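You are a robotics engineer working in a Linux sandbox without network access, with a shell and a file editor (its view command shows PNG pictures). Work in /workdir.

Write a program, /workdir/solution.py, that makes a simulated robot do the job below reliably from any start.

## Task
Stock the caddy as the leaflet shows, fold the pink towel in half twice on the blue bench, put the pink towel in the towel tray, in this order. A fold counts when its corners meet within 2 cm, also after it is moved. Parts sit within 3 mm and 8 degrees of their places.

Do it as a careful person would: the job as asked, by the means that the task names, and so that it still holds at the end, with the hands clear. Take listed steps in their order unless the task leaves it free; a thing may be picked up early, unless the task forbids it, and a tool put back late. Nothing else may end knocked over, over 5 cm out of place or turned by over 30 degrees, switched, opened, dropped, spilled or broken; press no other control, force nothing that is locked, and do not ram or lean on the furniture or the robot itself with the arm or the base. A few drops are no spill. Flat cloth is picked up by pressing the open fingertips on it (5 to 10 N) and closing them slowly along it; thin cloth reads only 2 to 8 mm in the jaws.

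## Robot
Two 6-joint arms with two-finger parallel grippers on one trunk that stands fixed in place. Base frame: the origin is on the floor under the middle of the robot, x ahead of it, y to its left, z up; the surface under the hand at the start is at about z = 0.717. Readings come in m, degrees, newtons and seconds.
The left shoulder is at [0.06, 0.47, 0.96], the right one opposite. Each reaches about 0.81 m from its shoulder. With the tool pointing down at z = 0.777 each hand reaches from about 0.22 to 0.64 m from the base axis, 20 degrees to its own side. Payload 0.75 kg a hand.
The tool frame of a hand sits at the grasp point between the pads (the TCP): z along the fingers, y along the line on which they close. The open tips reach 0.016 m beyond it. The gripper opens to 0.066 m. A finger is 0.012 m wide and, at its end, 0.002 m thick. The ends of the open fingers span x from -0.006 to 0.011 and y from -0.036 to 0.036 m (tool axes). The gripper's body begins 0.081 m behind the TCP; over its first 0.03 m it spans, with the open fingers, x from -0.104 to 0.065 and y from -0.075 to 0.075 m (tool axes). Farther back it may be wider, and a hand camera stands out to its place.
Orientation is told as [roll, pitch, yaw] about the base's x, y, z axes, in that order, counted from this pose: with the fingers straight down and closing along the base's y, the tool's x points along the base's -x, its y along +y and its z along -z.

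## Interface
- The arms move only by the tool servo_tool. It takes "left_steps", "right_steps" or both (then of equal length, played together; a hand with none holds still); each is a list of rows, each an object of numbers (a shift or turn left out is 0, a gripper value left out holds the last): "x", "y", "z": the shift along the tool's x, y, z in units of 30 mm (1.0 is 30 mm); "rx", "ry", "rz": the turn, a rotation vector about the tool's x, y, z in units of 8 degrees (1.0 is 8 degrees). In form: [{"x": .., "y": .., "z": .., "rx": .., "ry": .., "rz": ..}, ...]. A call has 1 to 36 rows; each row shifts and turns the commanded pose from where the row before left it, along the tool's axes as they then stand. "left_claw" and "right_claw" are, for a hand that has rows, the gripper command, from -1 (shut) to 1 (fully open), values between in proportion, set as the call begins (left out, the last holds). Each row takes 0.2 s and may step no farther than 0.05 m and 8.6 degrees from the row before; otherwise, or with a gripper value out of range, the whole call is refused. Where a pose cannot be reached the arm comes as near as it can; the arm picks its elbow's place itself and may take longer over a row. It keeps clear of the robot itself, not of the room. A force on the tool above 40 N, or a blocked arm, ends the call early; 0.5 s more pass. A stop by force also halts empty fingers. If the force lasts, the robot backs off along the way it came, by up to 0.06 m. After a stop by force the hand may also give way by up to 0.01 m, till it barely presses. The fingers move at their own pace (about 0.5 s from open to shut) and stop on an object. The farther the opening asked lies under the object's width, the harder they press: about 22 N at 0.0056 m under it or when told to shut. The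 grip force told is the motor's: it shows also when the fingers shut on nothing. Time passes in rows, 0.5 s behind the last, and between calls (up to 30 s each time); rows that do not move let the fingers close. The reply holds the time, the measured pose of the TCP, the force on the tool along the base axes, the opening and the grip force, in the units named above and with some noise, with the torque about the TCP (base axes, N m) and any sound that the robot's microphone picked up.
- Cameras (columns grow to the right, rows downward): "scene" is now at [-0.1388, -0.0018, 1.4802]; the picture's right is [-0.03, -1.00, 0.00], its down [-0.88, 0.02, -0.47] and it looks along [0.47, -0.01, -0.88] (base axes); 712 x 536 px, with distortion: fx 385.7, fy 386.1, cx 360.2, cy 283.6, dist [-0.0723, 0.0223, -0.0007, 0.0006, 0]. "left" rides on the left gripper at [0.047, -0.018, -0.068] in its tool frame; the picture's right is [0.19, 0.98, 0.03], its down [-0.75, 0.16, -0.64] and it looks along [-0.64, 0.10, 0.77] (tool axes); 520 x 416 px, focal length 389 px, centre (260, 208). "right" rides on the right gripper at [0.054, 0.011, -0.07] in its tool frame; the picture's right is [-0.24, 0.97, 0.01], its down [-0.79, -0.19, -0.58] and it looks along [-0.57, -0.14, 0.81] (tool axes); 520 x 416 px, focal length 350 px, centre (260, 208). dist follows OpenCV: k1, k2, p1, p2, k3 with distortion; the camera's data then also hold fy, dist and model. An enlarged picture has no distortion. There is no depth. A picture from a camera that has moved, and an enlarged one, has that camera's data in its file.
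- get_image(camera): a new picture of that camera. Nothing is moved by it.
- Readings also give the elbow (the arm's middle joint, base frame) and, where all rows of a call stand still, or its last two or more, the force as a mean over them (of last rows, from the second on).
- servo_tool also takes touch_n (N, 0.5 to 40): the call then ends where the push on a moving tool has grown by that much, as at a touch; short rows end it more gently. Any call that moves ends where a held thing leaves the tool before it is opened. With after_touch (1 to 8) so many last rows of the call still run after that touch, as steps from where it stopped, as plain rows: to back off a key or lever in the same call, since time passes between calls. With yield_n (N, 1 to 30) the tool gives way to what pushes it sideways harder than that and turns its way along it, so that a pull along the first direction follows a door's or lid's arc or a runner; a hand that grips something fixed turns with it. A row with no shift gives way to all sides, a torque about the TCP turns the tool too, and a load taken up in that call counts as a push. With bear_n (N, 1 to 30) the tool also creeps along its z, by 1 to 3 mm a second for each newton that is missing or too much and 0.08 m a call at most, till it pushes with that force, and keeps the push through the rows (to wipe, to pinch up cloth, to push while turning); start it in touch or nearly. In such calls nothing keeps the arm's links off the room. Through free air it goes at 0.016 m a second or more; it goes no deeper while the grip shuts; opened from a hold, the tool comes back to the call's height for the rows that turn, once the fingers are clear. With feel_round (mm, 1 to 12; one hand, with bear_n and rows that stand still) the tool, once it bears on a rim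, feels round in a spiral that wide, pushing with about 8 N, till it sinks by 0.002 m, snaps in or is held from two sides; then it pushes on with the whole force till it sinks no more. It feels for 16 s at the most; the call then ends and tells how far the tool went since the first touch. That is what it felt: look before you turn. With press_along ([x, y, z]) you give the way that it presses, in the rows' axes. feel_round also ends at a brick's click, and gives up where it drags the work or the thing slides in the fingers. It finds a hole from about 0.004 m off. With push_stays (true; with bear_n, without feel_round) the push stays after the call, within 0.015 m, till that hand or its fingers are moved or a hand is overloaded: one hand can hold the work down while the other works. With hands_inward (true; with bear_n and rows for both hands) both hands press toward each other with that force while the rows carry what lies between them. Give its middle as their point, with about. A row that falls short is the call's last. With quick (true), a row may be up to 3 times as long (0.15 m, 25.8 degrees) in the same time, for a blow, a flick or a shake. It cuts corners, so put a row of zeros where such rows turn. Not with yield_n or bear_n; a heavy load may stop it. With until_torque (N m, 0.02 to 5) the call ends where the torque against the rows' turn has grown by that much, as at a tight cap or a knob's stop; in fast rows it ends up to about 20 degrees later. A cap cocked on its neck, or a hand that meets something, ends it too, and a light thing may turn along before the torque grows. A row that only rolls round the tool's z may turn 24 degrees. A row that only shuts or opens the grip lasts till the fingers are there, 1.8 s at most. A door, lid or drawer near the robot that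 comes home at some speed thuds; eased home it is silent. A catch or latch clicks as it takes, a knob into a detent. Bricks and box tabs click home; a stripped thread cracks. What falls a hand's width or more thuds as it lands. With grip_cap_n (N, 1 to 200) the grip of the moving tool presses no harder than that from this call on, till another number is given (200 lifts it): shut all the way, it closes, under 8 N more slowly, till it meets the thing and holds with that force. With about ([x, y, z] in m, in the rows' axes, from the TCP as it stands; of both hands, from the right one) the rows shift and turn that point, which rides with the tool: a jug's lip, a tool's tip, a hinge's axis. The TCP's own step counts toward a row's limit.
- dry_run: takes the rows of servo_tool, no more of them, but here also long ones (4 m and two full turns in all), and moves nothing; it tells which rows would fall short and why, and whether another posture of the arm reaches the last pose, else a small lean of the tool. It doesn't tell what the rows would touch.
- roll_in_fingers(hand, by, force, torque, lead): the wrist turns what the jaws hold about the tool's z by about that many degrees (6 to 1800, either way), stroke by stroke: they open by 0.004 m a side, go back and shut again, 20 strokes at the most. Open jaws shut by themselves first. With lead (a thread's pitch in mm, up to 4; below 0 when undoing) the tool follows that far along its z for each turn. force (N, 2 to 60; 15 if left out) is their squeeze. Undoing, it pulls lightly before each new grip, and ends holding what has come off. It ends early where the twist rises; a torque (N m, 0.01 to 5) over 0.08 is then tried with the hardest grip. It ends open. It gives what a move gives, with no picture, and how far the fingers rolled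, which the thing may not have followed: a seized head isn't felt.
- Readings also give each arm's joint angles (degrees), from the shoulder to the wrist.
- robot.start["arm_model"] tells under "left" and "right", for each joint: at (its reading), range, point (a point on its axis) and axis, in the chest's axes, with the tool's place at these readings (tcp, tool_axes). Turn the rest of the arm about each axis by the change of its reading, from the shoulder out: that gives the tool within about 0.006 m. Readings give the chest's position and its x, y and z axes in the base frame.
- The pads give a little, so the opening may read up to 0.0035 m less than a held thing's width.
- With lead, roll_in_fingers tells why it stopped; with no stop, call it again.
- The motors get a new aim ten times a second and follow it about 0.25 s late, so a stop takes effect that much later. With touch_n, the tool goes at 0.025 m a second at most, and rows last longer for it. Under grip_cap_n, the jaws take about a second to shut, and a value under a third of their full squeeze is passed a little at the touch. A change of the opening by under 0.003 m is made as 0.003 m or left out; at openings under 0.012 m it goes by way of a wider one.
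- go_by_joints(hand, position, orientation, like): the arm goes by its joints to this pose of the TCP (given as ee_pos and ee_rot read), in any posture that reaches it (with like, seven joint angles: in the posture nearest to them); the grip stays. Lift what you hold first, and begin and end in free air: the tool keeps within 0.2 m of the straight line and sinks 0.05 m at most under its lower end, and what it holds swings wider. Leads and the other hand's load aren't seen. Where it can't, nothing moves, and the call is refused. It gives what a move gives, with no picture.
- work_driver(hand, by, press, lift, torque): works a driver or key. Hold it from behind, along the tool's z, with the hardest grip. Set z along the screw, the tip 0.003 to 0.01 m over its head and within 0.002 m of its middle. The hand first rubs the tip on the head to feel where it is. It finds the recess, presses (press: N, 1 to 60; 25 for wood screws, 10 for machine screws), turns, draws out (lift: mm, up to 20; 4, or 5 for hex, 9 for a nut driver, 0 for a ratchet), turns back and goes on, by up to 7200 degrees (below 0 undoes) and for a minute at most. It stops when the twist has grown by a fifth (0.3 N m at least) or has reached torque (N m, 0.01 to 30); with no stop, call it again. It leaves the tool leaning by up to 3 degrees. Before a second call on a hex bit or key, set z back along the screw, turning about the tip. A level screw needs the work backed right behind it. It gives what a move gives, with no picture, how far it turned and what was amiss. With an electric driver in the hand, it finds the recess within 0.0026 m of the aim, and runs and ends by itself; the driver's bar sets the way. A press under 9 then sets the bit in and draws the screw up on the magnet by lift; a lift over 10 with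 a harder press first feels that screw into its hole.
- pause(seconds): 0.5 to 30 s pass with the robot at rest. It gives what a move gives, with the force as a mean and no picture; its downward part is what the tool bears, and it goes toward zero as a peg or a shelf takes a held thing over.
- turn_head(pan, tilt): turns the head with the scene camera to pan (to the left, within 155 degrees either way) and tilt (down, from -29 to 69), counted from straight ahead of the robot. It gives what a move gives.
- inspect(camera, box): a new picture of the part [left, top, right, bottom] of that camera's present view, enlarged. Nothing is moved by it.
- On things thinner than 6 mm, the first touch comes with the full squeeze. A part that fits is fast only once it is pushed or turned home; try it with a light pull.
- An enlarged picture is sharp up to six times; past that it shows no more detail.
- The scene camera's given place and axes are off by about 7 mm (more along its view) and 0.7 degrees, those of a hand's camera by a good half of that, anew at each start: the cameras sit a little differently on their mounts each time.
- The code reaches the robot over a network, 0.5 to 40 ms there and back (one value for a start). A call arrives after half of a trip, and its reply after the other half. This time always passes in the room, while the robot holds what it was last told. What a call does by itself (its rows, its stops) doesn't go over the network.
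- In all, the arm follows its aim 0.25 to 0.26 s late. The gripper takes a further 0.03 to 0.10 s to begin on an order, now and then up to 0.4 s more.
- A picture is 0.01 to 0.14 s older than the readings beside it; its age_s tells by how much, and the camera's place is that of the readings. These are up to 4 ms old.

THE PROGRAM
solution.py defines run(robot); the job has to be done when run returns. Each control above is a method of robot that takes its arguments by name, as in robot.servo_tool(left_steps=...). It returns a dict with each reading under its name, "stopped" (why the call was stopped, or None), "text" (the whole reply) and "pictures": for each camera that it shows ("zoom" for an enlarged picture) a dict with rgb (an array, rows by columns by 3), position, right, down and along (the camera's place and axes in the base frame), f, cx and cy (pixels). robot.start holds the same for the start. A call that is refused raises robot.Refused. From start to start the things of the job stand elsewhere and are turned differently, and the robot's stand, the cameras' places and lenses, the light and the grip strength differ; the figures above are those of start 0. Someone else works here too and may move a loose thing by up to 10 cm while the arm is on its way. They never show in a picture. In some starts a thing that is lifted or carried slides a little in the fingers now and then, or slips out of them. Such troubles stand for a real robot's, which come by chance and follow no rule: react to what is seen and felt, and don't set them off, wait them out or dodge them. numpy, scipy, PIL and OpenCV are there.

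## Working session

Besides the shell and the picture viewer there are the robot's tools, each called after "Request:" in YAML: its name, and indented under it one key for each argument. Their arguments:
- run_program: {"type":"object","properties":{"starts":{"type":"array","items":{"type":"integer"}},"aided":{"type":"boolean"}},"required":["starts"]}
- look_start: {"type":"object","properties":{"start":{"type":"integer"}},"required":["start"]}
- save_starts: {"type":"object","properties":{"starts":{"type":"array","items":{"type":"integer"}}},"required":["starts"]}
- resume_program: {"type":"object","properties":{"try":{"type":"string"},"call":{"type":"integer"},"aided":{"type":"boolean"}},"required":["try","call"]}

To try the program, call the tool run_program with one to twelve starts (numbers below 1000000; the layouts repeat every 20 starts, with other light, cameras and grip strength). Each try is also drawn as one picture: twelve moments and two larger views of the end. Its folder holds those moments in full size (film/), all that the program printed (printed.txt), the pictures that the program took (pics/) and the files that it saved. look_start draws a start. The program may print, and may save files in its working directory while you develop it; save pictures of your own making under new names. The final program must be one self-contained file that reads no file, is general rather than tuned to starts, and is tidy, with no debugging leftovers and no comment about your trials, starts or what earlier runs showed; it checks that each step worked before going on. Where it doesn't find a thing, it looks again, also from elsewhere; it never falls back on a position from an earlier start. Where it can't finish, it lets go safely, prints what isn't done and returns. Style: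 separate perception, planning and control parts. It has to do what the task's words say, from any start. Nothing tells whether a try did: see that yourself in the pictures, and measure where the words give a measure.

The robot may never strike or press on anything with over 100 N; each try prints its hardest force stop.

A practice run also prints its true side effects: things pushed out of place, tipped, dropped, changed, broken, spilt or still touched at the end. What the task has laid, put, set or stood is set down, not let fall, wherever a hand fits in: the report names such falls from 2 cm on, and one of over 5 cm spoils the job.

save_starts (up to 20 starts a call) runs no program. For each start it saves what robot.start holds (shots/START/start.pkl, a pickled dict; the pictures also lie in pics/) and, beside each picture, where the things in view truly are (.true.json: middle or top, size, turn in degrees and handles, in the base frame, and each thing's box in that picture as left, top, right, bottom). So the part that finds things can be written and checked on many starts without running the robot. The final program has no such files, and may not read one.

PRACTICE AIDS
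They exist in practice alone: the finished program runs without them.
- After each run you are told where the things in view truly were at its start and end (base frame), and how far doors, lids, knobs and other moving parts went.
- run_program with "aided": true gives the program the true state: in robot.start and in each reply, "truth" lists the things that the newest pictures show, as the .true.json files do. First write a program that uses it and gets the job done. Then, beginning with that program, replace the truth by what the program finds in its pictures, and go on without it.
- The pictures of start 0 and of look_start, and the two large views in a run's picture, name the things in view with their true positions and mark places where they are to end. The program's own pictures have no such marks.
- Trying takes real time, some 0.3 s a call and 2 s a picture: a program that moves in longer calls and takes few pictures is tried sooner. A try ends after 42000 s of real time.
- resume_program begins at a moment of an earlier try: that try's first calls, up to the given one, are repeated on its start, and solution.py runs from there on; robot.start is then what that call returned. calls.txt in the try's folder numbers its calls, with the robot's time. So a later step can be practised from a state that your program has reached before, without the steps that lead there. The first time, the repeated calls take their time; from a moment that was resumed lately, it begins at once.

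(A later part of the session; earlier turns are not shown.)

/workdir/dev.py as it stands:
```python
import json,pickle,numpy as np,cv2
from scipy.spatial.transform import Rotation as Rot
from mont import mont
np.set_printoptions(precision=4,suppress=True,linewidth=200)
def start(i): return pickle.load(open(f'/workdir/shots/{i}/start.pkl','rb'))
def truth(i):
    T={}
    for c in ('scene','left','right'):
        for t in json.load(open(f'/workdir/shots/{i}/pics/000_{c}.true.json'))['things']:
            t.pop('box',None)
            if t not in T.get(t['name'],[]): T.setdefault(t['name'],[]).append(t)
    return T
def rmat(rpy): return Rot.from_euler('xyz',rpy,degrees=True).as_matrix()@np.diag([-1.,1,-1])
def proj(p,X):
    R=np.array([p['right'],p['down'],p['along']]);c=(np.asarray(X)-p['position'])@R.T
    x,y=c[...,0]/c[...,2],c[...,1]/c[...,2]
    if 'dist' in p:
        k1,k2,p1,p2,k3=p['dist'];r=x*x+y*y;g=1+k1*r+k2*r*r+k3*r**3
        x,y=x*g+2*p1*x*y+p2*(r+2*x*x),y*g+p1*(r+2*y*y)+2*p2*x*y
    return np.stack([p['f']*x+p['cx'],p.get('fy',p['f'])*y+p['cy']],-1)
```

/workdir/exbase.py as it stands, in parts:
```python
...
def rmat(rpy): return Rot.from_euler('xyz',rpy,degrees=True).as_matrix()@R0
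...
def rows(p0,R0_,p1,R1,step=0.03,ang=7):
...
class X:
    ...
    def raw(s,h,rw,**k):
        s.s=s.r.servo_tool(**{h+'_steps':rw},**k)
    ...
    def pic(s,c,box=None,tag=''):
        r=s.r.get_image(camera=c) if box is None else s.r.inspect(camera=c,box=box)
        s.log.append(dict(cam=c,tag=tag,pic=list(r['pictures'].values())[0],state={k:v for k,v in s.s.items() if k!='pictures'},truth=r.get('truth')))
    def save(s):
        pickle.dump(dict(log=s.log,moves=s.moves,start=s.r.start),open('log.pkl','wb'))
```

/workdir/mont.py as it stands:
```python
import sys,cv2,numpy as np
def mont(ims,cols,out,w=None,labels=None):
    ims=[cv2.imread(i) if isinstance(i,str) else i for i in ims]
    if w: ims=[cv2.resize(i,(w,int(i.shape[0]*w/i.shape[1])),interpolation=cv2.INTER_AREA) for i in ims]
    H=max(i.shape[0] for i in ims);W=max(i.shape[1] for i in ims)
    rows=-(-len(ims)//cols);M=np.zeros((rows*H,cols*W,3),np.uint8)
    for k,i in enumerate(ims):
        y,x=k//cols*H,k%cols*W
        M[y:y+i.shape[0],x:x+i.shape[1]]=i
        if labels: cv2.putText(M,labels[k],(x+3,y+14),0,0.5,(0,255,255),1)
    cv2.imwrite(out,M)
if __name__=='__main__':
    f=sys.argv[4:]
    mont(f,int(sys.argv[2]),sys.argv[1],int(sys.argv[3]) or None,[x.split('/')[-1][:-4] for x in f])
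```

View /workdir/tmp/a.png

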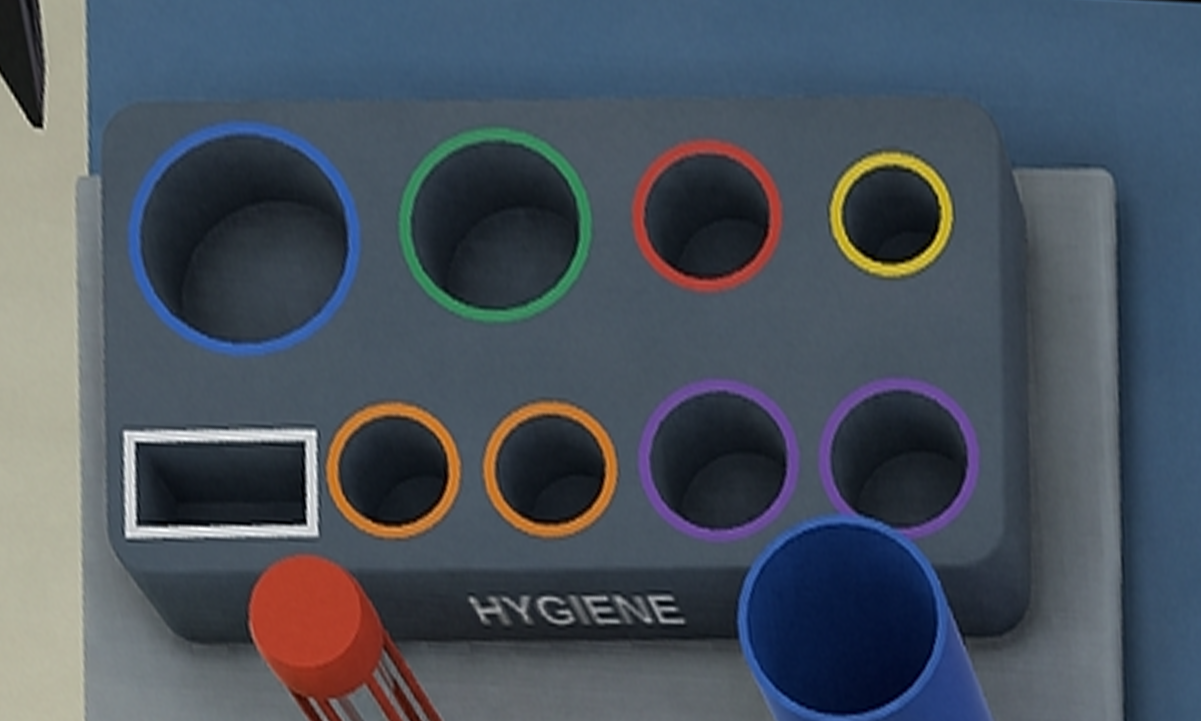

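```bash
cd /workdir
cat > ringdev.py <<'E'
from dev import *
from scipy.optimize import least_squares
from scipy import ndimage as ndi
HUE=dict(blue=220,green=142,red=2,yellow=51,orange=27,purple=268)
RINGS=[('blue',.024,.0787,.028),('green',.0279,.0148,.023),('red',.0299,-.0394,.0175),('yellow',.0304,-.0864,.0143),('orange',-.035,.0409,.0157),('orange',-.035,.0008,.0157),('purple',-.0325,-.0424,.019),('purple',-.032,-.0884,.019)]
def campose(p):
    R=np.array([p['right'],p['down'],p['along']]).T;u,_,vt=np.linalg.svd(R);T=np.eye(4);T[:3,:3]=u@vt;T[:3,3]=p['position'];return T
def pr(p,T,X):
    c=(X-T[:3,3])@T[:3,:3];return c[...,:2]/c[...,2:]*p['f']+[p['cx']-OFF,p['cy']-OFF]
OFF=0.5
def samp(im,q):
    q=q.astype(np.float32);return cv2.remap(im,q[...,0],q[...,1],cv2.INTER_LINEAR)
def cmap(rgb,c):
    hsv=cv2.cvtColor(rgb.astype(np.float32)/255,cv2.COLOR_RGB2HSV)
    d=(hsv[...,0]-HUE[c]+180)%360-180
    return np.exp(-(d/(14 if c in('red','orange','yellow') else 25))**2)*hsv[...,1]*hsv[...,2]
def tw(z):
    T=np.eye(4);T[:3,:3]=Rot.from_rotvec(z[3:6]).as_matrix();T[:3,3]=z[:3];return T
def untw(T): return np.r_[T[:3,3],Rot.from_matrix(T[:3,:3]).as_rotvec()]
def coarse(p,T,s):
    g=np.arange(-.2,.2,.002);X,Y=np.meshgrid(g,g,indexing='ij');W=np.stack([X,Y,0*X],-1);q=pr(p,T,W)
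    im=samp(p['rgb'],q);cand=[]
    for c,x,y,r in RINGS:
        k=np.arange(-20,21)*.002;d=np.hypot(*np.meshgrid(k,k));a=np.exp(-((d-r*s)/.003)**2);b=(d<r*s*.7)*1.;e=np.exp(-((d-r*s-.007)/.002)**2)
        m=cv2.filter2D(cmap(im,c),-1,a/a.sum()-.7*b/b.sum()-.4*e/e.sum())
        pk=np.argwhere((m==ndi.maximum_filter(m,9))&(m>.01));pk=pk[np.argsort(-m[tuple(pk.T)])[:4]]
        cand.append([(g[i]+1j*g[j],m[i,j]) for i,j in pk])
    M=[(x+1j*y)*s for c,x,y,r in RINGS];best=(0,)
    for i in range(8):
      for j in range(i):
        for a,_ in cand[i]:
          for b,_ in cand[j]:
            k=(a-b)/(M[i]-M[j])
            if abs(k-1)>.25: continue
            mt=[];sc=0
            for n in range(8):
                if not cand[n]: continue
                e=a+k*(M[n]-M[i]);z=min(cand[n],key=lambda c:abs(c[0]-e))[0]
                if abs(z-e)<.012: mt.append((n,z));sc+=1-abs(z-e)/.024
            if sc>best[0]: best=(sc,mt)
    mt=best[1];uv=pr(p,T,np.array([[z.real,z.imag,0] for n,z in mt]));P=np.array([[M[n].real,M[n].imag,0] for n,z in mt])
    r=least_squares(lambda z:np.r_[(pr(p,T@tw(z),P)-uv).ravel()/2,z[:3]/.02,z[3:]/.08],np.zeros(6),loss='soft_l1')
    return T@tw(r.x)
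def ringpts(rings,s,n=40):
    a=np.arange(n)*2*np.pi/n;N=np.stack([np.cos(a),np.sin(a),0*a],-1)
    return np.concatenate([np.array([x*s,y*s,0])+N*r*s for c,x,y,r in rings]),np.tile(N,(len(rings),1))
def measure(p,T,rings,s,span):
    P,N=ringpts(rings,s);uv=pr(p,T,P);t=pr(p,T,P+1e-4*np.cross([0,0,1],N))-uv;n=t[:,::-1]*[1,-1];n/=np.linalg.norm(n,axis=1)[:,None]
    w=np.abs(((pr(p,T,P+1e-3*N)-uv)*n).sum(1))
    k=np.arange(-span-3,span+3.01,.2);q=uv[:,None]+n[:,None]*w[:,None,None]*k[None,:,None]
    pf=samp(p['rgb'].astype(np.float32),q);out=uv.copy();ok=np.zeros(len(P),bool)
    bg=np.median(samp(p['rgb'].astype(np.float32),pr(p,T,np.array([[[-.006*s,y*s,0] for y in np.linspace(-.05,.05,20)]])))[0],0);bg/=np.linalg.norm(bg)
    for i,rg in enumerate(rings):
        sl=slice(i*40,i*40+40);cm=cmap(pf[sl],rg[0]);j=cm.argmax(1);good=cm.max(1)>.5*cm.max()
        col=np.median(pf[sl][np.arange(40),j][good],0) if good.any() else np.ones(3);d=col-(col@bg)*bg;d/=d@d+1e-6
        F=pf[sl]@d;G=ndi.gaussian_filter1d(F,5,axis=1);j=G[:,15:-15].argmax(1)+15;r=np.arange(40)
        den=G[r,j-1]-2*G[r,j]+G[r,j+1];o=k[j]+.2*np.clip(.5*(G[r,j-1]-G[r,j+1])/np.minimum(den,-1e-9),-1,1)
        out[sl]=uv[sl]+n[sl]*(w[sl]*o)[:,None]
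        ok[sl]=(G[r,j]>.45)&(np.abs(F[r,j-14])<.35)&(np.abs(F[r,j+14])<.35)&(cm[r,j]>.08)&(q[sl].min((1,2))>0)&(q[sl,:,0].max(1)<519)&(q[sl,:,1].max(1)<415)
    return out,n,ok
def refine(p,T,rings,s):
    for span in(5,3,2):
        uv,n,ok=measure(p,T,rings,s,span);P,_=ringpts(rings,s)
        r=least_squares(lambda z:((pr(p,T@tw(z),P)-uv)*n).sum(1)[ok],np.zeros(6),loss='cauchy',f_scale=.5);T=T@tw(r.x)
    return T,(uv,n,ok),np.median(np.abs(r.fun))
E
cat > an1.py <<'E'
from ringdev import *
out={}
for n in(0,1,3):
    L=pickle.load(open(f'runs/004_start{n}/log.pkl','rb'));c=truth(n)['hygiene caddy'][0];s=c['size'][0]/.23
    C=tw(np.r_[c['centre'][:2],c['foot_top_z'][1],0,0,np.radians(c['yaw']+90)]);V=[]
    for l in L['log']:
        if l['tag']=='claw':continue
        p=l['pic'];T=coarse(p,np.linalg.inv(C)@campose(p),s);T,m,e=refine(p,T,RINGS,s);V.append([p,T,m,l])
    rings=RINGS
    for it in range(2):
        def f(z):
            rg=[(r[0],*(np.array(r[1:])+z[3*i:3*i+3])) for i,r in enumerate(RINGS)];P,_=ringpts(rg,s)
            return np.concatenate([((pr(p,T@tw(z[24+6*i:30+6*i]),P)-m[0])*m[1]).sum(1)[m[2]] for i,(p,T,m,l) in enumerate(V[:16])]+[z[:24]*300])
        r=least_squares(f,np.zeros(24+6*16),loss='cauchy',f_scale=.4,max_nfev=12,x_scale='jac')
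        rings=[(q[0],*(np.array(q[1:])+r.x[3*i:3*i+3])) for i,q in enumerate(RINGS)]
        E=[]
        for v in V: v[1],v[2],e=refine(v[0],v[1],rings,s);E.append((int(v[2][2].sum()),round(float(e),2)))
    print(n,s,(np.array([r[1:] for r in rings])*1e3).round(2).T,E)
    out[n]=[(C@T,campose(p),l['state'],l['tag']) for p,T,m,l in V],C,L['start']['arm_model']
pickle.dump(out,open('tmp/an1.pkl','wb'))
E
time python3 an1.py; python3 - <<'E'
from ringdev import *
out=pickle.load(open('tmp/an1.pkl','rb'))
for n in (0,):
  for Tt,Tr,st,tag in out[n][0]:
    D=Tt@np.linalg.inv(Tr);p=np.array(st['left_ee_pos'])
    print(tag,st['left_joint angles'],((D[:3,:3]@p+D[:3,3]-p)*1e3).round(1),np.degrees(untw(D)[3:]).round(2))
E
```

```text
0 0.9695652173913043 [[ 23.82  27.42  29.93  30.37 -35.05 -34.68 -32.29 -31.87]
 [ 78.78  14.59 -39.59 -86.75  41.12   0.97 -42.18 -88.35]
 [ 28.07  23.07  17.57  14.05  15.58  15.58  19.08  19.07]] [(307, 0.03), (304, 0.03), (297, 0.04), (320, 0.03), (257, 0.04), (274, 0.05), (309, 0.05), (279, 0.06), (294, 0.04), (307, 0.03), (288, 0.06), (320, 0.03), (268, 0.04), (293, 0.04), (296, 0.04), (302, 0.03), (287, 0.05), (305, 0.06), (283, 0.04), (291, 0.03), (302, 0.03), (292, 0.03), (298, 0.03), (304, 0.03), (288, 0.03), (297, 0.03), (302, 0.03), (292, 0.03), (302, 0.03), (298, 0.03), (295, 0.03)]
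1 1.008695652173913 [[ 23.81  27.42  29.94  30.37 -35.05 -34.68 -32.29 -31.86]
 [ 78.79  14.59 -39.6  -86.77  41.14   0.97 -42.18 -88.36]
 [ 28.04  23.04  17.54  14.03  15.55  15.55  19.05  19.04]] [(297, 0.04), (304, 0.03), (310, 0.04), (303, 0.04), (301, 0.04), (276, 0.05), (296, 0.05), (139, 0.06), (301, 0.04), (303, 0.04), (126, 0.06), (320, 0.04), (303, 0.04), (320, 0.04), (302, 0.03), (302, 0.03), (193, 0.06), (169, 0.06), (230, 0.06), (293, 0.04), (298, 0.04), (294, 0.04), (296, 0.03), (310, 0.04), (285, 0.03), (299, 0.04), (296, 0.03), (294, 0.04), (298, 0.03), (296, 0.04), (299, 0.03)]
3 1.0695652173913044 [[ 23.81  27.42  29.94  30.38 -35.05 -34.68 -32.29 -31.87]
 [ 78.77  14.59 -39.59 -86.77  41.13   0.97 -42.17 -88.35]
 [ 28.06  23.06  17.57  14.05  15.57  15.58  19.09  19.09]] [(318, 0.04), (317, 0.03), (272, 0.05), (311, 0.04), (235, 0.04), (275, 0.06), (310, 0.05), (252, 0.07), (303, 0.04), (313, 0.03), (286, 0.08), (300, 0.04), (286, 0.05), (269, 0.05), (313, 0.03), (306, 0.04), (294, 0.05), (285, 0.06), (265, 0.06), (310, 0.04), (315, 0.04), (314, 0.04), (307, 0.04), (301, 0.04), (305, 0.04), (310, 0.03), (312, 0.04), (309, 0.04), (311, 0.04), (308, 0.04), (313, 0.03)]
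view [22.2, 13.2, 0.0, 96.7, 0.1, 70.7, 22.1] [ 4.3 -3.5 -4.6] [ 1.4  -0.29 -0.85]
view [15.3, 56.1, 0.0, 22.7, 7.9, 125.0, 18.1] [ 1.  -4.  -6.2] [ 1.36 -0.09  0.21]
view [25.9, 28.1, 0.0, 75.4, -0.1, 77.5, 71.0] [ 6.3 -0.2 -5. ] [ 1.58 -0.72 -0.68]
view [10.7, 10.0, 0.0, 101.0, 0.4, 68.7, -34.2] [ 0.1 -4.6 -4.5] [ 1.46  0.35 -0.9 ]
view [21.5, 42.6, 0.0, 51.8, -0.2, 85.2, 111.4] [ 4.4  3.6 -4.8] [ 1.91 -0.75 -0.43]
view [19.1, 25.2, 0.0, 94.2, 0.1, 61.4, 19.1] [ 4.  -3.4 -4.9] [ 1.26 -0.11 -1.1 ]
view [3.9, 22.9, 0.0, 87.8, 0.6, 69.4, -86.2] [-3.5 -3.  -4.6] [ 1.7   0.69 -0.92]
view [35.7, -11.1, 0.0, 123.0, -11.8, 55.7, 41.1] [ 6.6 -5.  -2.8] [ 1.45 -0.72 -0.9 ]
view [33.2, 36.3, 0.0, 63.6, -11.4, 99.4, 31.3] [ 4.5 -1.8 -4.7] [ 1.35 -0.58 -0.37]
view [2.2, 21.7, 0.0, 86.1, 20.6, 82.4, -0.4] [ 1.4 -4.7 -5.4] [ 1.18  0.18 -0.9 ]
view [28.2, 0.2, 0.0, 94.3, -0.3, 85.8, 27.8] [ 4.5 -3.9 -4.6] [ 1.45 -0.59 -0.39]
view [17.1, 29.0, 0.0, 77.0, -9.8, 84.6, -40.4] [-0.6 -3.1 -4.1] [ 1.61  0.35 -0.56]
view [13.3, 39.2, 0.0, 63.2, 14.3, 83.2, 69.7] [ 3.9  0.3 -7.1] [ 1.58 -0.45 -0.67]
view [5.2, 26.2, 0.0, 85.1, 24.7, 56.1, 113.6] [ 1.4  1.1 -8. ] [ 1.91 -0.3  -0.91]
view [21.5, 13.2, 0.0, 96.4, -0.2, 70.3, 22.9] [ 4.6 -3.2 -4.9] [ 1.38 -0.26 -0.85]
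view [22.7, 23.8, 0.0, 87.8, -27.1, 66.3, -87.2] [-0.9 -0.  -3.2] [ 2.1   0.14 -0.47]
view [30.5, 0.0, 0.0, 128.2, -17.4, 36.4, 43.0] [ 6.4 -5.4 -3. ] [ 1.34 -0.49 -1.32]
view [3.6, -8.3, 0.0, 120.5, 7.5, 60.5, -39.8] [-0.4 -5.7 -4.4] [ 1.42  0.43 -1.06]
view [38.6, 19.6, 0.0, 81.9, -11.0, 76.3, 81.1] [ 8.2 -0.8 -3. ] [ 1.49 -1.06 -0.58]
lash [20.7, 16.8, 0.0, 96.8, 0.1, 67.8, 20.6] [ 4.5 -3.6 -4.8] [ 1.35 -0.18 -0.93]
lash [21.3, 14.5, 0.0, 97.7, 0.0, 67.2, 21.4] [ 4.3 -3.6 -4.7] [ 1.36 -0.22 -0.92]
lash [20.7, 15.4, 0.0, 97.7, -0.1, 67.5, 20.2] [ 4.3 -3.5 -4.8] [ 1.34 -0.23 -0.93]
lash [21.1, 17.1, 0.0, 96.0, -0.1, 67.5, 21.3] [ 4.6 -3.3 -4.7] [ 1.34 -0.2  -0.94]
lash [20.8, 14.3, 0.0, 95.9, 0.1, 67.9, 20.7] [ 4.6 -3.6 -4.6] [ 1.39 -0.22 -0.87]
lash [20.9, 16.9, 0.0, 97.1, -0.1, 67.7, 20.9] [ 4.1 -3.4 -4.9] [ 1.33 -0.23 -0.96]
lash [20.8, 15.8, 0.0, 96.6, -0.1, 67.3, 21.5] [ 4.4 -3.3 -4.7] [ 1.34 -0.23 -0.94]
lash [20.8, 15.7, 0.0, 96.6, 0.2, 67.5, 20.1] [ 4.7 -3.4 -4.7] [ 1.33 -0.23 -0.91]
lash [20.3, 17.3, 0.0, 95.5, 0.1, 68.3, 20.0] [ 4.4 -3.4 -4.9] [ 1.34 -0.23 -0.93]
lash [21.3, 14.6, 0.0, 97.6, -0.2, 67.1, 21.1] [ 4.6 -3.7 -4.6] [ 1.33 -0.25 -0.92]
lash [21.3, 17.2, 0.0, 95.7, -0.4, 67.9, 21.5] [ 4.7 -3.5 -5. ] [ 1.36 -0.25 -0.95]
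lash [20.4, 14.5, 0.0, 97.4, 0.3, 67.5, 20.3] [ 4.5 -3.5 -4.6] [ 1.34 -0.23 -0.9 ]
real	0m19.366s
user	0m29.643s
sys	0m0.326s
```

```bash
cd /workdir; cat > an2.py <<'E'
from ringdev import *
out=pickle.load(open('tmp/an1.pkl','rb'))
def fk(m,q):
    T=np.eye(4);A=[];P=[]
    for a,p,q0,qi in zip(m['axis'],m['point'],m['at'],q):
        if not np.any(a): continue
        a=np.array(a)/np.linalg.norm(a);p=np.array(p)+[0,0,.96]
        A.append(T[:3,:3]@a);P.append(T[:3,:3]@p+T[:3,3])
        R=Rot.from_rotvec(a*np.radians(qi-q0)).as_matrix();S=np.eye(4);S[:3,:3]=R;S[:3,3]=p-R@p;T=T@S
    return np.array(A),np.array(P),T[:3,:3]@(np.array(m['tcp'])+[0,0,.96])+T[:3,3]
def grav(A,P,tcp):
    ms=[(1,.8,P[1]+.66*(P[2]-P[1])),(2,.32,(P[2]+P[3])/2),(3,.41,(P[3]+P[4])/2),(4,.12,P[4]+.25*(tcp-P[4])),(4,.6,P[4]+.55*(tcp-P[4]))]
    return np.array([sum(m*A[j]@np.cross(c-P[j],[0,0,-9.81]) for l,m,c in ms if l>=j) for j in range(6)])
for n in out:
    V,C,am=out[n];K=[]
    for Tt,Tr,st,tag in V:
        A,P,tcp=fk(am['left'],st['left_joint angles']);K.append((A,P,grav(A,P,tcp),tcp-st['left_ee_pos']))
    print('fk err',np.abs([k[3] for k in K]).max(0)*1e3,'tau',np.min([k[2] for k in K],0),np.max([k[2] for k in K],0))
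    for name,use in [('off+cam',[0,0,0]),('+sag',[1,0,0]),('+lash',[1,1,0]),('+len',[1,1,1])]:
        def f(z):
            o=[]
            for (Tt,Tr,st,tag),(A,P,g,_) in zip(V,K):
                dq=z[:6]+use[0]*z[6:12]*g+use[1]*z[23:29]*np.tanh(g/.03);D=np.eye(4)
                for j in range(6):
                    R=Rot.from_rotvec(A[j]*dq[j]).as_matrix();S=np.eye(4);S[:3,:3]=R;S[:3,3]=P[j]-R@P[j];D=D@S
                M=D@Tr@tw(z[12:18]);M[:3,3]+=use[2]*(z[29]*(P[2]-P[1])+z[30]*(P[4]-P[2]))
                G=np.linalg.inv(C)@Tt;G[:3,3]*=1+z[22];G=C@tw(np.r_[z[18:21],0,0,z[21]])@G
                E=G@np.linalg.inv(M);p=np.array(st['left_ee_pos'])-[0,0,.1]
                o.append(np.r_[(E[:3,:3]@p+E[:3,3]-p)*1e3,np.degrees(untw(E)[3:])*3])
            return np.r_[np.ravel(o),z[:6]*5,z[6:12]*10,z[12:15]*50,z[15:18]*25,z[18:21]*1,z[21]*100,z[22],z[23:29]*20,z[29:]*30]
        r=least_squares(f,np.zeros(31));z=r.x
        print(n,name,'rms',r.fun[:6*len(V)].reshape(-1,6).std(0).round(2))
        if use[0]:print('   off',np.degrees(z[:6]).round(2),'sag',np.degrees(z[7:11]).round(2),'lash',np.degrees(z[24:28]).round(2),'cam',(z[12:15]*1e3).round(1),np.degrees(z[15:18]).round(2),'caddy',(z[18:21]*1e3).round(1),z[22].round(4),z[29:])
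E
python3 an2.py
```

```text
fk err [0.5942 0.6593 0.6195] tau [ 0.      3.3601  2.9008 -0.2345 -0.2803  0.    ] [0.     8.5642 3.4325 0.2732 0.1674 0.    ]
0 off+cam rms [0.21 0.21 0.17 0.09 0.15 0.05]
0 +sag rms [0.22 0.2  0.17 0.06 0.14 0.05]
   off [-0.1   0.05 -0.16 -1.8   0.63 -0.26] sag [ 0.01 -0.04 -0.22 -0.02] lash [0. 0. 0. 0.] cam [-3.1 -0.7  4.6] [ 0.02 -0.36 -0.16] caddy [0.5 6.6 1.7] -0.0008 [0. 0.]
0 +lash rms [0.22 0.19 0.17 0.06 0.14 0.05]
   off [-0.1   0.05 -0.14 -1.8   0.63 -0.27] sag [ 0.01 -0.05 -0.11 -0.08] lash [ 0.   -0.01 -0.02  0.01] cam [-3.1 -0.7  4.6] [ 0.02 -0.35 -0.17] caddy [0.5 6.6 1.7] -0.0008 [0. 0.]
0 +len rms [0.2  0.19 0.17 0.07 0.13 0.05]
   off [-0.11  0.26 -0.16 -1.79  0.64 -0.28] sag [-0.01 -0.07 -0.21 -0.24] lash [ 0.02 -0.01 -0.01  0.  ] cam [-3.  -0.5  4.5] [ 0.   -0.35 -0.17] caddy [0.  6.8 2.5] -0.0022 [ 0.0008 -0.0034]
fk err [0.6104 0.6564 0.5455] tau [ 0.      3.332   2.8498 -0.2417 -0.2971  0.    ] [0.     8.5175 3.409  0.2697 0.1464 0.    ]
1 off+cam rms [0.27 0.15 0.27 0.11 0.33 0.08]
1 +sag rms [0.25 0.16 0.23 0.13 0.31 0.08]
   off [-1.37 -0.45 -0.16  2.33 -0.24 -3.17] sag [ 0.02  0.09 -0.21 -0.21] lash [0. 0. 0. 0.] cam [ 2.3 -0.6  3. ] [0.02 0.26 0.36] caddy [1.8 2.6 3.2] -0.0067 [0. 0.]
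1 +lash rms [0.25 0.16 0.23 0.13 0.31 0.09]
   off [-1.37 -0.42 -0.17  2.33 -0.24 -3.17] sag [ 0.02  0.09 -0.14 -0.15] lash [-0.03 -0.01 -0.01 -0.01] cam [ 2.3 -0.6  3. ] [0.02 0.26 0.36] caddy [1.8 2.6 3.2] -0.0068 [0. 0.]
1 +len rms [0.23 0.16 0.22 0.11 0.32 0.09]
   off [-1.38 -0.25 -0.17  2.34 -0.24 -3.17] sag [ 0.01  0.07 -0.2  -0.25] lash [-0.02 -0.01 -0.01 -0.02] cam [2.3 0.  2.7] [0.01 0.26 0.36] caddy [-0.3  3.7  4.7] -0.0119 [-0.0034 -0.0067]
fk err [0.4983 0.4912 0.6544] tau [ 0.      4.7182  3.157  -0.2563 -0.1688  0.    ] [0.     8.9772 3.4751 0.2824 0.1689 0.    ]
3 off+cam rms [0.17 0.23 0.19 0.08 0.1  0.08]
3 +sag rms [0.17 0.22 0.19 0.1  0.1  0.07]
   off [ 0.54 -0.02  0.15 -5.13 -0.36  2.91] sag [ 0.   -0.06 -0.17 -0.06] lash [0. 0. 0. 0.] cam [ 0.8 -4.2 -2.2] [-0.1   0.26  0.03] caddy [ 3.3 13.1  2.2] -0.0035 [0. 0.]
3 +lash rms [0.17 0.22 0.19 0.1  0.1  0.07]
   off [ 0.54 -0.02  0.09 -5.13 -0.36  2.91] sag [ 0.   -0.05 -0.17  0.07] lash [-0.    0.01 -0.   -0.02] cam [ 0.8 -4.1 -2.3] [-0.1   0.26  0.04] caddy [ 3.3 13.1  2.2] -0.0035 [0. 0.]
3 +len rms [0.17 0.22 0.19 0.1  0.1  0.07]
   off [ 0.54  0.01  0.08 -5.13 -0.36  2.91] sag [-0.   -0.04 -0.17  0.04] lash [ 0.    0.   -0.   -0.02] cam [ 0.9 -3.9 -2.4] [-0.11  0.26  0.03] caddy [ 2.4 13.4  2.6] -0.0055 [-0.0017 -0.0021]
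```

```bash
cd /workdir
cat exbase.py > solution.py; cat >> solution.py <<'E'
def run(robot):
    x=X(robot);out=open('out.txt','w')
    def go(h,p,rpy,still=0,step=.03,**k):
        R=rmat(rpy) if np.ndim(rpy)==1 else rpy;p=np.array(p,float)
        x.raw(h,rows(*x.cmd[h],p,R,step)+[{'x':0}]*still,**k);x.cmd[h]=(p,R)
        if x.s['stopped'] or any('reach' in a for a in x.s) or 'bear_n' in k: x.cmd[h]=(np.array(x.s[h+'_ee_pos']),rmat(x.s[h+'_ee_rot']))
        s=x.s;print(h,p.round(4),k,s['t'],s[h+'_ee_pos'],s[h+'_ee_rot'],s[h+'_force'],s[h+'_finger_gap'],s['stopped'] or '',{a:s[a] for a in s if a not in robot.start and 'allow' not in a and 'mean' not in a},file=out)
        x.moves.append((h,p,R,x.s))
    T={t['name']:t for t in robot.start['truth']}
    C=np.array(T['hygiene caddy']['centre'])+[0,0,.012]
    sc=robot.start['pictures']['scene']
    def zoom(P,half,tag):
        c=np.array([sc['right'],sc['down'],sc['along']])@(np.array(P)-sc['position']);u=c[:2]/c[2]*sc['f']+[sc['cx'],sc['cy']];w=half/c[2]*sc['f']
        x.pic('scene',[int(u[0]-w),int(u[1]-w*.75),int(u[0]+w),int(u[1]+w*.75)],tag)
    go('right',[0.35,-0.35,1.0],[0,0,0])
    P=np.array([.36,0.0,.93])
    for yaw in(0,90):
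        R=rmat([0,47,0])@Rot.from_euler('z',yaw,degrees=True).as_matrix()
        go('left',[.26,0.1,.95],R,still=3);zoom(np.array([.26,0.1,.95])-R[:,2]*.045,.12,'hand')
    go('left',[.35,.45,1.0],[0,0,0],still=3)
    x.pic('left',[130,30,260,134],'tip');x.pic('left',[390,100,520,204],'tip')
    p=robot.start['pictures']['right'];R=rmat(robot.start['right_ee_rot'])
    cp=R.T@(p['position']-robot.start['right_ee_pos']);ca=R.T@(p['along']-0.15*p['down']);ca/=np.linalg.norm(ca)
    go('left',[.25,.55,1.05],[0,0,0])
    for pt,y,roll,d in[(-15,70,0,.42),(-25,70,0,.40),(-15,70,40,.42),(-15,70,-30,.45),(-15,85,0,.55),(-5,55,0,.52)]:
        R=rmat([0,pt,y])@Rot.from_rotvec(ca*np.radians(roll)).as_matrix();P=C-R@(cp+ca*d)
        go('right',P,R,still=5);x.pic('right',tag='view')
    go('right',[0.35,-0.25,.9],[0,0,0],still=3)
    x.pic('right',[100,140,230,244],'tip');x.pic('right',[330,100,460,204],'tip')
    for tg in([.5,.35,.86],[.5,.35,.855],[.35,.3,.86],[.35,.3,.855]):
        tg=np.array(tg);go('left',tg,[0,0,0])
        for i in range(8):
            e=tg-x.s['left_ee_pos'];go('left',x.cmd['left'][0]+e,rmat([0,0,0])@rmat(x.s['left_ee_rot']).T@x.cmd['left'][1])
    c=np.array(T['pink towel']['own_corners'][0])+[.025,-.03,0]
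    go('right',[c[0]+.02,c[1]-.13,.79],[0,-25,80])
    r=[-1.4,.3,0]
    go('left',c+[0,0,.04],r,left_claw=0.2);go('left',c+[0,0,.025],r)
    go('left',c+[0,0,.025],r,still=10,bear_n=7);x.pic('right',[130,60,390,268],'pinch')
    for cl in(-.1,-.4,-.7,-1):
        x.raw('left',[{'x':0}]*3,left_claw=cl,bear_n=7);print(x.s['text'] if cl==-1 else (x.s['left_ee_pos'],x.s['left_force'],x.s['left_finger_gap']),file=out)
        if cl in(-.4,-1):x.pic('right',[130,60,390,268],'pinch')
    x.raw('left',[{'z':-.25}]*6);x.pic('right',tag='pinch');zoom(c,.12,'pinch');print(x.s['left_ee_pos'],x.s['left_ee_rot'],x.s['left_force'],x.s['left_finger_gap'],x.s['stopped'],file=out)
    x.raw('left',[{'z':-.25}]*6);x.pic('left',tag='pinch');zoom(c,.15,'pinch');print(x.s['left_ee_pos'],x.s['left_force'],x.s['left_finger_gap'],x.s['stopped'],file=out)
    x.raw('left',[{'z':.25}]*9);x.raw('left',[{'z':0}]*3,left_claw=0);x.raw('left',[{'z':-.5}]*9);zoom(c,.15,'pinch')
    x.save()
E
```

```text
(no output)
```

Request:
run_program:
  starts: [0]
  aided: true

```text
start 0: the program ran to its end; ended at 80 s after 81 calls; force stops 0; side effects: none; picture: runs/005_start0/film.png
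truly, at the start (base frame, m): mouthwash beaker middle [0.434, 0.26, 0.76], turned -88.0 degrees; polish tub middle [0.4, 0.427, 0.746], turned 99.0 degrees; brushing timer middle [0.434, 0.386, 0.76], turned 143.0 degrees; microbrush tube middle [0.345, 0.469, 0.757], turned -87.0 degrees; mixing pot middle [0.302, 0.408, 0.743], turned -8.0 degrees; mixing pot middle [0.276, 0.317, 0.743], turned 96.0 degrees; varnish bottle middle [0.354, 0.378, 0.755], turned -130.0 degrees; varnish bottle middle [0.366, 0.258, 0.755], turned -88.0 degrees; floss dispenser middle [0.32, 0.334, 0.748], turned 26.0 degrees; pink towel middle [0.467, 0.018, 0.72], its own corners [[0.307, 0.171, 0.72], [0.315, -0.131, 0.721], [0.619, -0.129, 0.72], [0.611, 0.174, 0.72]], 100% lying open; blue bench top [0.592, 0.018, 0.717], turned -88.0 degrees; towel tray top [0.433, -0.288, 0.721], turned -81.0 degrees; hygiene set-up board middle [0.435, 0.347, 0.721], turned -88.0 degrees; hygiene caddy middle [0.541, 0.351, 0.737], turned -88.0 degrees; towel tray middle [0.433, -0.288, 0.728], turned -81.0 degrees
truly, at the end (base frame, m): mouthwash beaker middle [0.434, 0.26, 0.76], turned -88.0 degrees; polish tub middle [0.4, 0.427, 0.746], turned 99.0 degrees; brushing timer middle [0.434, 0.386, 0.76], turned 143.0 degrees; microbrush tube middle [0.345, 0.469, 0.757], turned -87.0 degrees; mixing pot middle [0.302, 0.408, 0.743], turned -8.0 degrees; mixing pot middle [0.276, 0.317, 0.743], turned 96.0 degrees; varnish bottle middle [0.354, 0.378, 0.755], turned -130.0 degrees; varnish bottle middle [0.366, 0.258, 0.755], turned -88.0 degrees; floss dispenser middle [0.32, 0.334, 0.748], turned 26.0 degrees; pink towel middle [0.441, 0.051, 0.721], its own corners [[0.303, 0.178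, 0.737], [0.284, -0.071, 0.721], [0.584, -0.103, 0.72], [0.573, 0.198, 0.72]], 95% lying open; blue bench top [0.592, 0.018, 0.717], turned -88.0 degrees; towel tray top [0.433, -0.288, 0.721], turned -81.0 degrees; hygiene set-up board middle [0.435, 0.347, 0.721], turned -88.0 degrees; hygiene caddy middle [0.541, 0.351, 0.737], turned -88.0 degrees; towel tray middle [0.433, -0.288, 0.728], turned -81.0 degrees; caddy leaflet middle [0.775, 0.05, 0.85], turned -94.0 degrees
```

```bash
cd /workdir; R=$(ls -d runs/*|tail -1); cut -c1-330 $R/out.txt | grep -v -e ^right_ -e chest; python3 - $R <<'E'
from dev import *
import sys
L=pickle.load(open(sys.argv[1]+'/log.pkl','rb'))
g=lambda t:[l['pic']['rgb'][:,:,::-1].copy() for l in L['log'] if l['tag'] in t]
gam=lambda i:(255*(i/255)**.55).astype(np.uint8)
mont([gam(i) for i in g(['hand','tip'])],2,'tmp/a.png');mont(g(['pinch']),4,'tmp/b.png',450)
E
```

```text
right [ 0.35 -0.35  1.  ] {} 3.0 [0.3514, -0.3465, 0.9959] [0.9, 0.2, 0.0] [1.3, 1.1, 0.7] 0.066  {}
left [0.26 0.1  0.95] {} 5.9 [0.2618, 0.1008, 0.9472] [0.7, 46.4, 0.6] [-2.7, 2.8, 0.2] 0.066  {}
left [0.26 0.1  0.95] {} 9.7 [0.2625, 0.1007, 0.9489] [-46.6, 1.1, -89.7] [-2.5, 3.2, -0.2] 0.066  {}
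left [0.35 0.45 1.  ] {} 13.8 [0.3515, 0.4482, 0.9983] [-0.5, 0.4, -0.5] [2.9, 0.2, 0.6] 0.066  {}
left [0.25 0.55 1.05] {} 15.6 [0.2522, 0.5477, 1.0514] [-0.7, -0.1, 0.1] [0.8, 0.1, 0.8] 0.066  {}
right [0.4365 0.1712 1.0089] {} 19.0 [0.4084, 0.0087, 1.0047] [2.2, -10.4, 47.3] [-1.4, -1.5, 1.1] 0.066  {'right hand out of reach, approached as far as the arm can': 'row 13 (row 13: the arm is stretched; short by 0.018 m and 2.0 degrees)'}
right [0.4296 0.1456 0.957 ] {} 19.8 [0.4095, 0.0126, 1.0037] [2.3, -11.2, 48.0] [-0.9, -0.8, 0.2] 0.066  {'right hand out of reach, approached as far as the arm can': 'row 1 (row 1: the arm is stretched; short by 0.025 m and 4.0 degrees)'}
right [0.4456 0.1632 1.0067] {} 20.6 [0.4091, 0.0131, 1.0035] [2.4, -11.2, 48.1] [-0.1, -1.2, 0.7] 0.066  {'right hand out of reach, approached as far as the arm can': 'row 1 (row 1: the arm is stretched; short by 0.024 m and 4.0 degrees)'}
right [0.4178 0.1563 1.0292] {} 21.3 [0.4092, 0.013, 1.0028] [2.4, -11.2, 48.1] [-2.0, -0.7, 0.8] 0.066  {'right hand out of reach, approached as far as the arm can': 'row 1 (row 1: the arm is stretched; short by 0.018 m and 6.0 degrees)'}
right [0.4645 0.0666 1.1059] {} 22.3 [0.4094, 0.0131, 1.0029] [2.2, -11.3, 49.1] [0.1, -1.2, -0.6] 0.066  {'right hand out of reach, approached as far as the arm can': 'row 1 (row 1: the arm is stretched; short by 0.02 m and 5.0 degrees)'}
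right [0.3823 0.2081 1.1253] {} 23.1 [0.4094, 0.0131, 1.0029] [2.2, -11.3, 49.1] [-1.5, -1.1, -0.1] 0.066  {'right hand out of reach, approached as far as the arm can': 'row 1 (row 1: the arm is stretched; short by 0.031 m and 1.0 degrees)'}
right [ 0.35 -0.25  0.9 ] {} 26.4 [0.3519, -0.2471, 0.8977] [0.6, 0.4, 1.1] [1.9, 1.7, -0.1] 0.066  {}
left [0.5  0.35 0.86] {} 29.6 [0.4976, 0.3503, 0.8585] [-0.3, 0.4, -0.1] [-3.2, 1.1, 0.5] 0.066  {}
left [0.5024 0.3497 0.8615] {} 30.3 [0.5019, 0.3504, 0.8604] [0.0, -0.1, 0.1] [-3.5, 2.1, 0.0] 0.066  {}
left [0.5005 0.3493 0.8611] {} 31.1 [0.5019, 0.3498, 0.8603] [0.1, -0.1, 0.1] [0.8, 0.0, -0.3] 0.066  {}
left [0.4986 0.3495 0.8608] {} 31.8 [0.5001, 0.3497, 0.8583] [0.1, 0.0, 0.1] [2.3, -0.6, 0.1] 0.066  {}
left [0.4985 0.3498 0.8625] {} 32.5 [0.4991, 0.3494, 0.8577] [0.2, 0.2, 0.1] [1.1, -0.3, -0.8] 0.066  {}
left [0.4994 0.3504 0.8648] {} 33.3 [0.4974, 0.3503, 0.8575] [0.3, 0.7, -0.1] [-0.8, -0.3, -2.1] 0.066  {}
left [0.502  0.3501 0.8673] {} 34.0 [0.4977, 0.349, 0.8575] [0.0, 0.5, -0.1] [-0.4, -0.1, -2.3] 0.066  {}
left [0.5043 0.3511 0.8698] {} 34.7 [0.499, 0.349, 0.8586] [0.0, 0.1, -0.2] [1.5, 0.1, -2.2] 0.066  {}
left [0.5053 0.3521 0.8712] {} 35.5 [0.5004, 0.3494, 0.861] [0.0, -0.2, -0.2] [1.5, -0.7, -1.3] 0.066  {}
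left [0.5   0.35  0.855] {} 36.2 [0.5012, 0.3488, 0.859] [-0.3, -0.4, 0.0] [0.1, -0.1, 1.5] 0.066  {}
left [0.4988 0.3512 0.851 ] {} 37.0 [0.5, 0.3489, 0.8548] [-0.2, -0.2, 0.0] [0.2, 0.0, 0.3] 0.066  {}
left [0.4988 0.3523 0.8512] {} 37.7 [0.4985, 0.3495, 0.853] [0.0, 0.3, 0.0] [-2.4, 0.4, 1.6] 0.066  {}
left [0.5003 0.3528 0.8532] {} 38.4 [0.4974, 0.3509, 0.8519] [0.4, 0.7, -0.2] [-1.6, 0.4, -0.2] 0.066  {}
left [0.5029 0.3519 0.8563] {} 39.2 [0.5, 0.3501, 0.8542] [0.3, 0.3, -0.1] [-1.4, 0.1, -0.2] 0.066  {}
left [0.5029 0.3518 0.8571] {} 39.9 [0.5021, 0.3495, 0.8543] [-0.2, -0.2, 0.2] [1.6, -0.9, 0.0] 0.066  {}
left [0.5008 0.3523 0.8578] {} 40.6 [0.5012, 0.3506, 0.8531] [0.1, -0.1, 0.1] [1.7, -1.0, -1.0] 0.066  {}
left [0.4996 0.3517 0.8597] {} 41.4 [0.4991, 0.3513, 0.8519] [0.2, 0.3, 0.1] [3.7, -1.0, -0.6] 0.066  {}
left [0.5005 0.3504 0.8628] {} 42.2 [0.4972, 0.3517, 0.8533] [0.3, 0.7, 0.1] [1.5, 0.5, -1.3] 0.066  {}
left [0.35 0.3  0.86] {} 43.9 [0.3531, 0.3003, 0.8586] [0.1, 0.2, 0.1] [2.0, -0.5, -1.2] 0.066  {}
left [0.3469 0.2997 0.8614] {} 44.7 [0.349, 0.3006, 0.8593] [0.3, 0.2, 0.1] [2.2, -0.5, -0.6] 0.066  {}
left [0.3479 0.2991 0.8621] {} 45.4 [0.3494, 0.3003, 0.8598] [0.1, 0.0, 0.1] [3.0, -1.0, -1.1] 0.066  {}
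left [0.3485 0.2988 0.8623] {} 46.1 [0.3494, 0.3003, 0.8598] [0.1, 0.0, 0.1] [3.5, -0.6, -0.7] 0.066  {}
left [0.3491 0.2985 0.8625] {} 46.9 [0.3497, 0.2996, 0.8601] [0.0, -0.1, 0.0] [3.0, -1.2, -0.4] 0.066  {}
left [0.3494 0.2989 0.8624] {} 47.6 [0.3499, 0.2995, 0.8601] [-0.1, -0.2, -0.1] [2.5, -1.5, -1.0] 0.066  {}
left [0.3495 0.2994 0.8623] {} 48.3 [0.3497, 0.2992, 0.86] [-0.1, -0.1, -0.2] [1.5, -2.3, -0.2] 0.066  {}
left [0.3498 0.3002 0.8623] {} 49.1 [0.349, 0.2992, 0.86] [-0.1, 0.1, -0.2] [0.7, -1.7, -1.0] 0.066  {}
left [0.3508 0.301  0.8623] {} 49.8 [0.3492, 0.2994, 0.86] [-0.1, 0.1, -0.2] [0.5, -0.7, -0.2] 0.066  {}
left [0.35  0.3   0.855] {} 50.5 [0.3511, 0.2997, 0.8584] [0.0, -0.3, 0.2] [0.9, -0.3, 0.6] 0.066  {}
left [0.3489 0.3003 0.8516] {} 51.3 [0.3504, 0.2996, 0.8559] [-0.2, -0.5, 0.1] [0.1, -0.3, 2.0] 0.066  {}
left [0.3485 0.3007 0.8507] {} 52.0 [0.3494, 0.3004, 0.853] [0.1, 0.0, 0.1] [-0.7, 0.2, 0.9] 0.066  {}
left [0.3491 0.3003 0.8527] {} 52.8 [0.348, 0.3011, 0.8532] [0.3, 0.4, -0.2] [-1.8, 0.8, 1.1] 0.066  {}
left [0.3511 0.2992 0.8545] {} 53.6 [0.348, 0.2997, 0.854] [0.1, 0.6, -0.4] [-1.8, -0.5, -0.1] 0.066  {}
left [0.3531 0.2995 0.8555] {} 54.3 [0.3496, 0.3003, 0.8541] [0.2, 0.1, -0.2] [-1.3, 0.0, -0.9] 0.066  {}
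left [0.3535 0.2992 0.8564] {} 55.0 [0.3498, 0.3, 0.8541] [0.1, 0.1, -0.1] [-0.1, 0.3, -1.0] 0.066  {}
left [0.3537 0.2992 0.8573] {} 55.8 [0.3499, 0.2999, 0.8541] [0.1, 0.1, -0.1] [-1.3, 0.2, -1.4] 0.066  {}
left [0.3538 0.2993 0.8582] {} 56.5 [0.3498, 0.2998, 0.8541] [0.1, 0.1, 0.3] [-0.7, 0.0, -0.5] 0.066  {}
right [0.352 0.011 0.79 ] {} 59.4 [0.3524, 0.0065, 0.791] [0.0, -24.9, 79.9] [-2.3, -2.2, 0.8] 0.066  {}
left [0.332 0.141 0.76 ] {'left_claw': 0.2} 61.6 [0.3354, 0.1443, 0.7624] [-0.9, 0.2, 0.1] [-2.4, 1.8, 1.2] 0.04  {}
left [0.332 0.141 0.745] {} 62.3 [0.3362, 0.1433, 0.7482] [-1.2, -0.1, 0.2] [-0.2, 0.1, 1.6] 0.04  {}
left [0.332 0.141 0.745] {'bear_n': 7} 65.0 [0.3366, 0.1421, 0.7378] [-1.4, -0.3, 0.2] [-0.3, 1.9, 9.9] 0.0399  {}
([0.3366, 0.1416, 0.7379], [-0.9, 1.7, 7.5], 0.0283)
([0.337, 0.1409, 0.7379], [-1.3, 1.5, 8.0], 0.0188)
([0.3372, 0.1405, 0.7377], [-1.7, 2.3, 8.4], 0.0109)
t: 70.6
left_ee_pos: [0.3375, 0.1399, 0.738]
left_ee_rot: [-1.5, -0.4, 0.2]
left_force: [-1.3, 0.6, 6.9]
left_mean force: [-0.72, 0.72, 6.99]
left_torque: [0.01, 0.06, -0.06]
left_finger_gap: 0.0046
left_grip_force: 21.9
left_joint angles: [49.6, 37.2, 0.0, 101.6, 1.1, 39.9, 49.0]
left_elbow: [0.2079, 0.2961, 1.163]
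left joints allow a turn about the tool's z of: [220.0, -120.0]
head pan, tilt: [-1.5, 61.9]
[0.3334, 0.1445, 0.7679] [-0.5, 0.5, 0.2] [2.1, -1.3, -2.7] 0.0045 None
[0.331, 0.1478, 0.8105] [0.4, -0.9, -2.0] 0.0045 None
```

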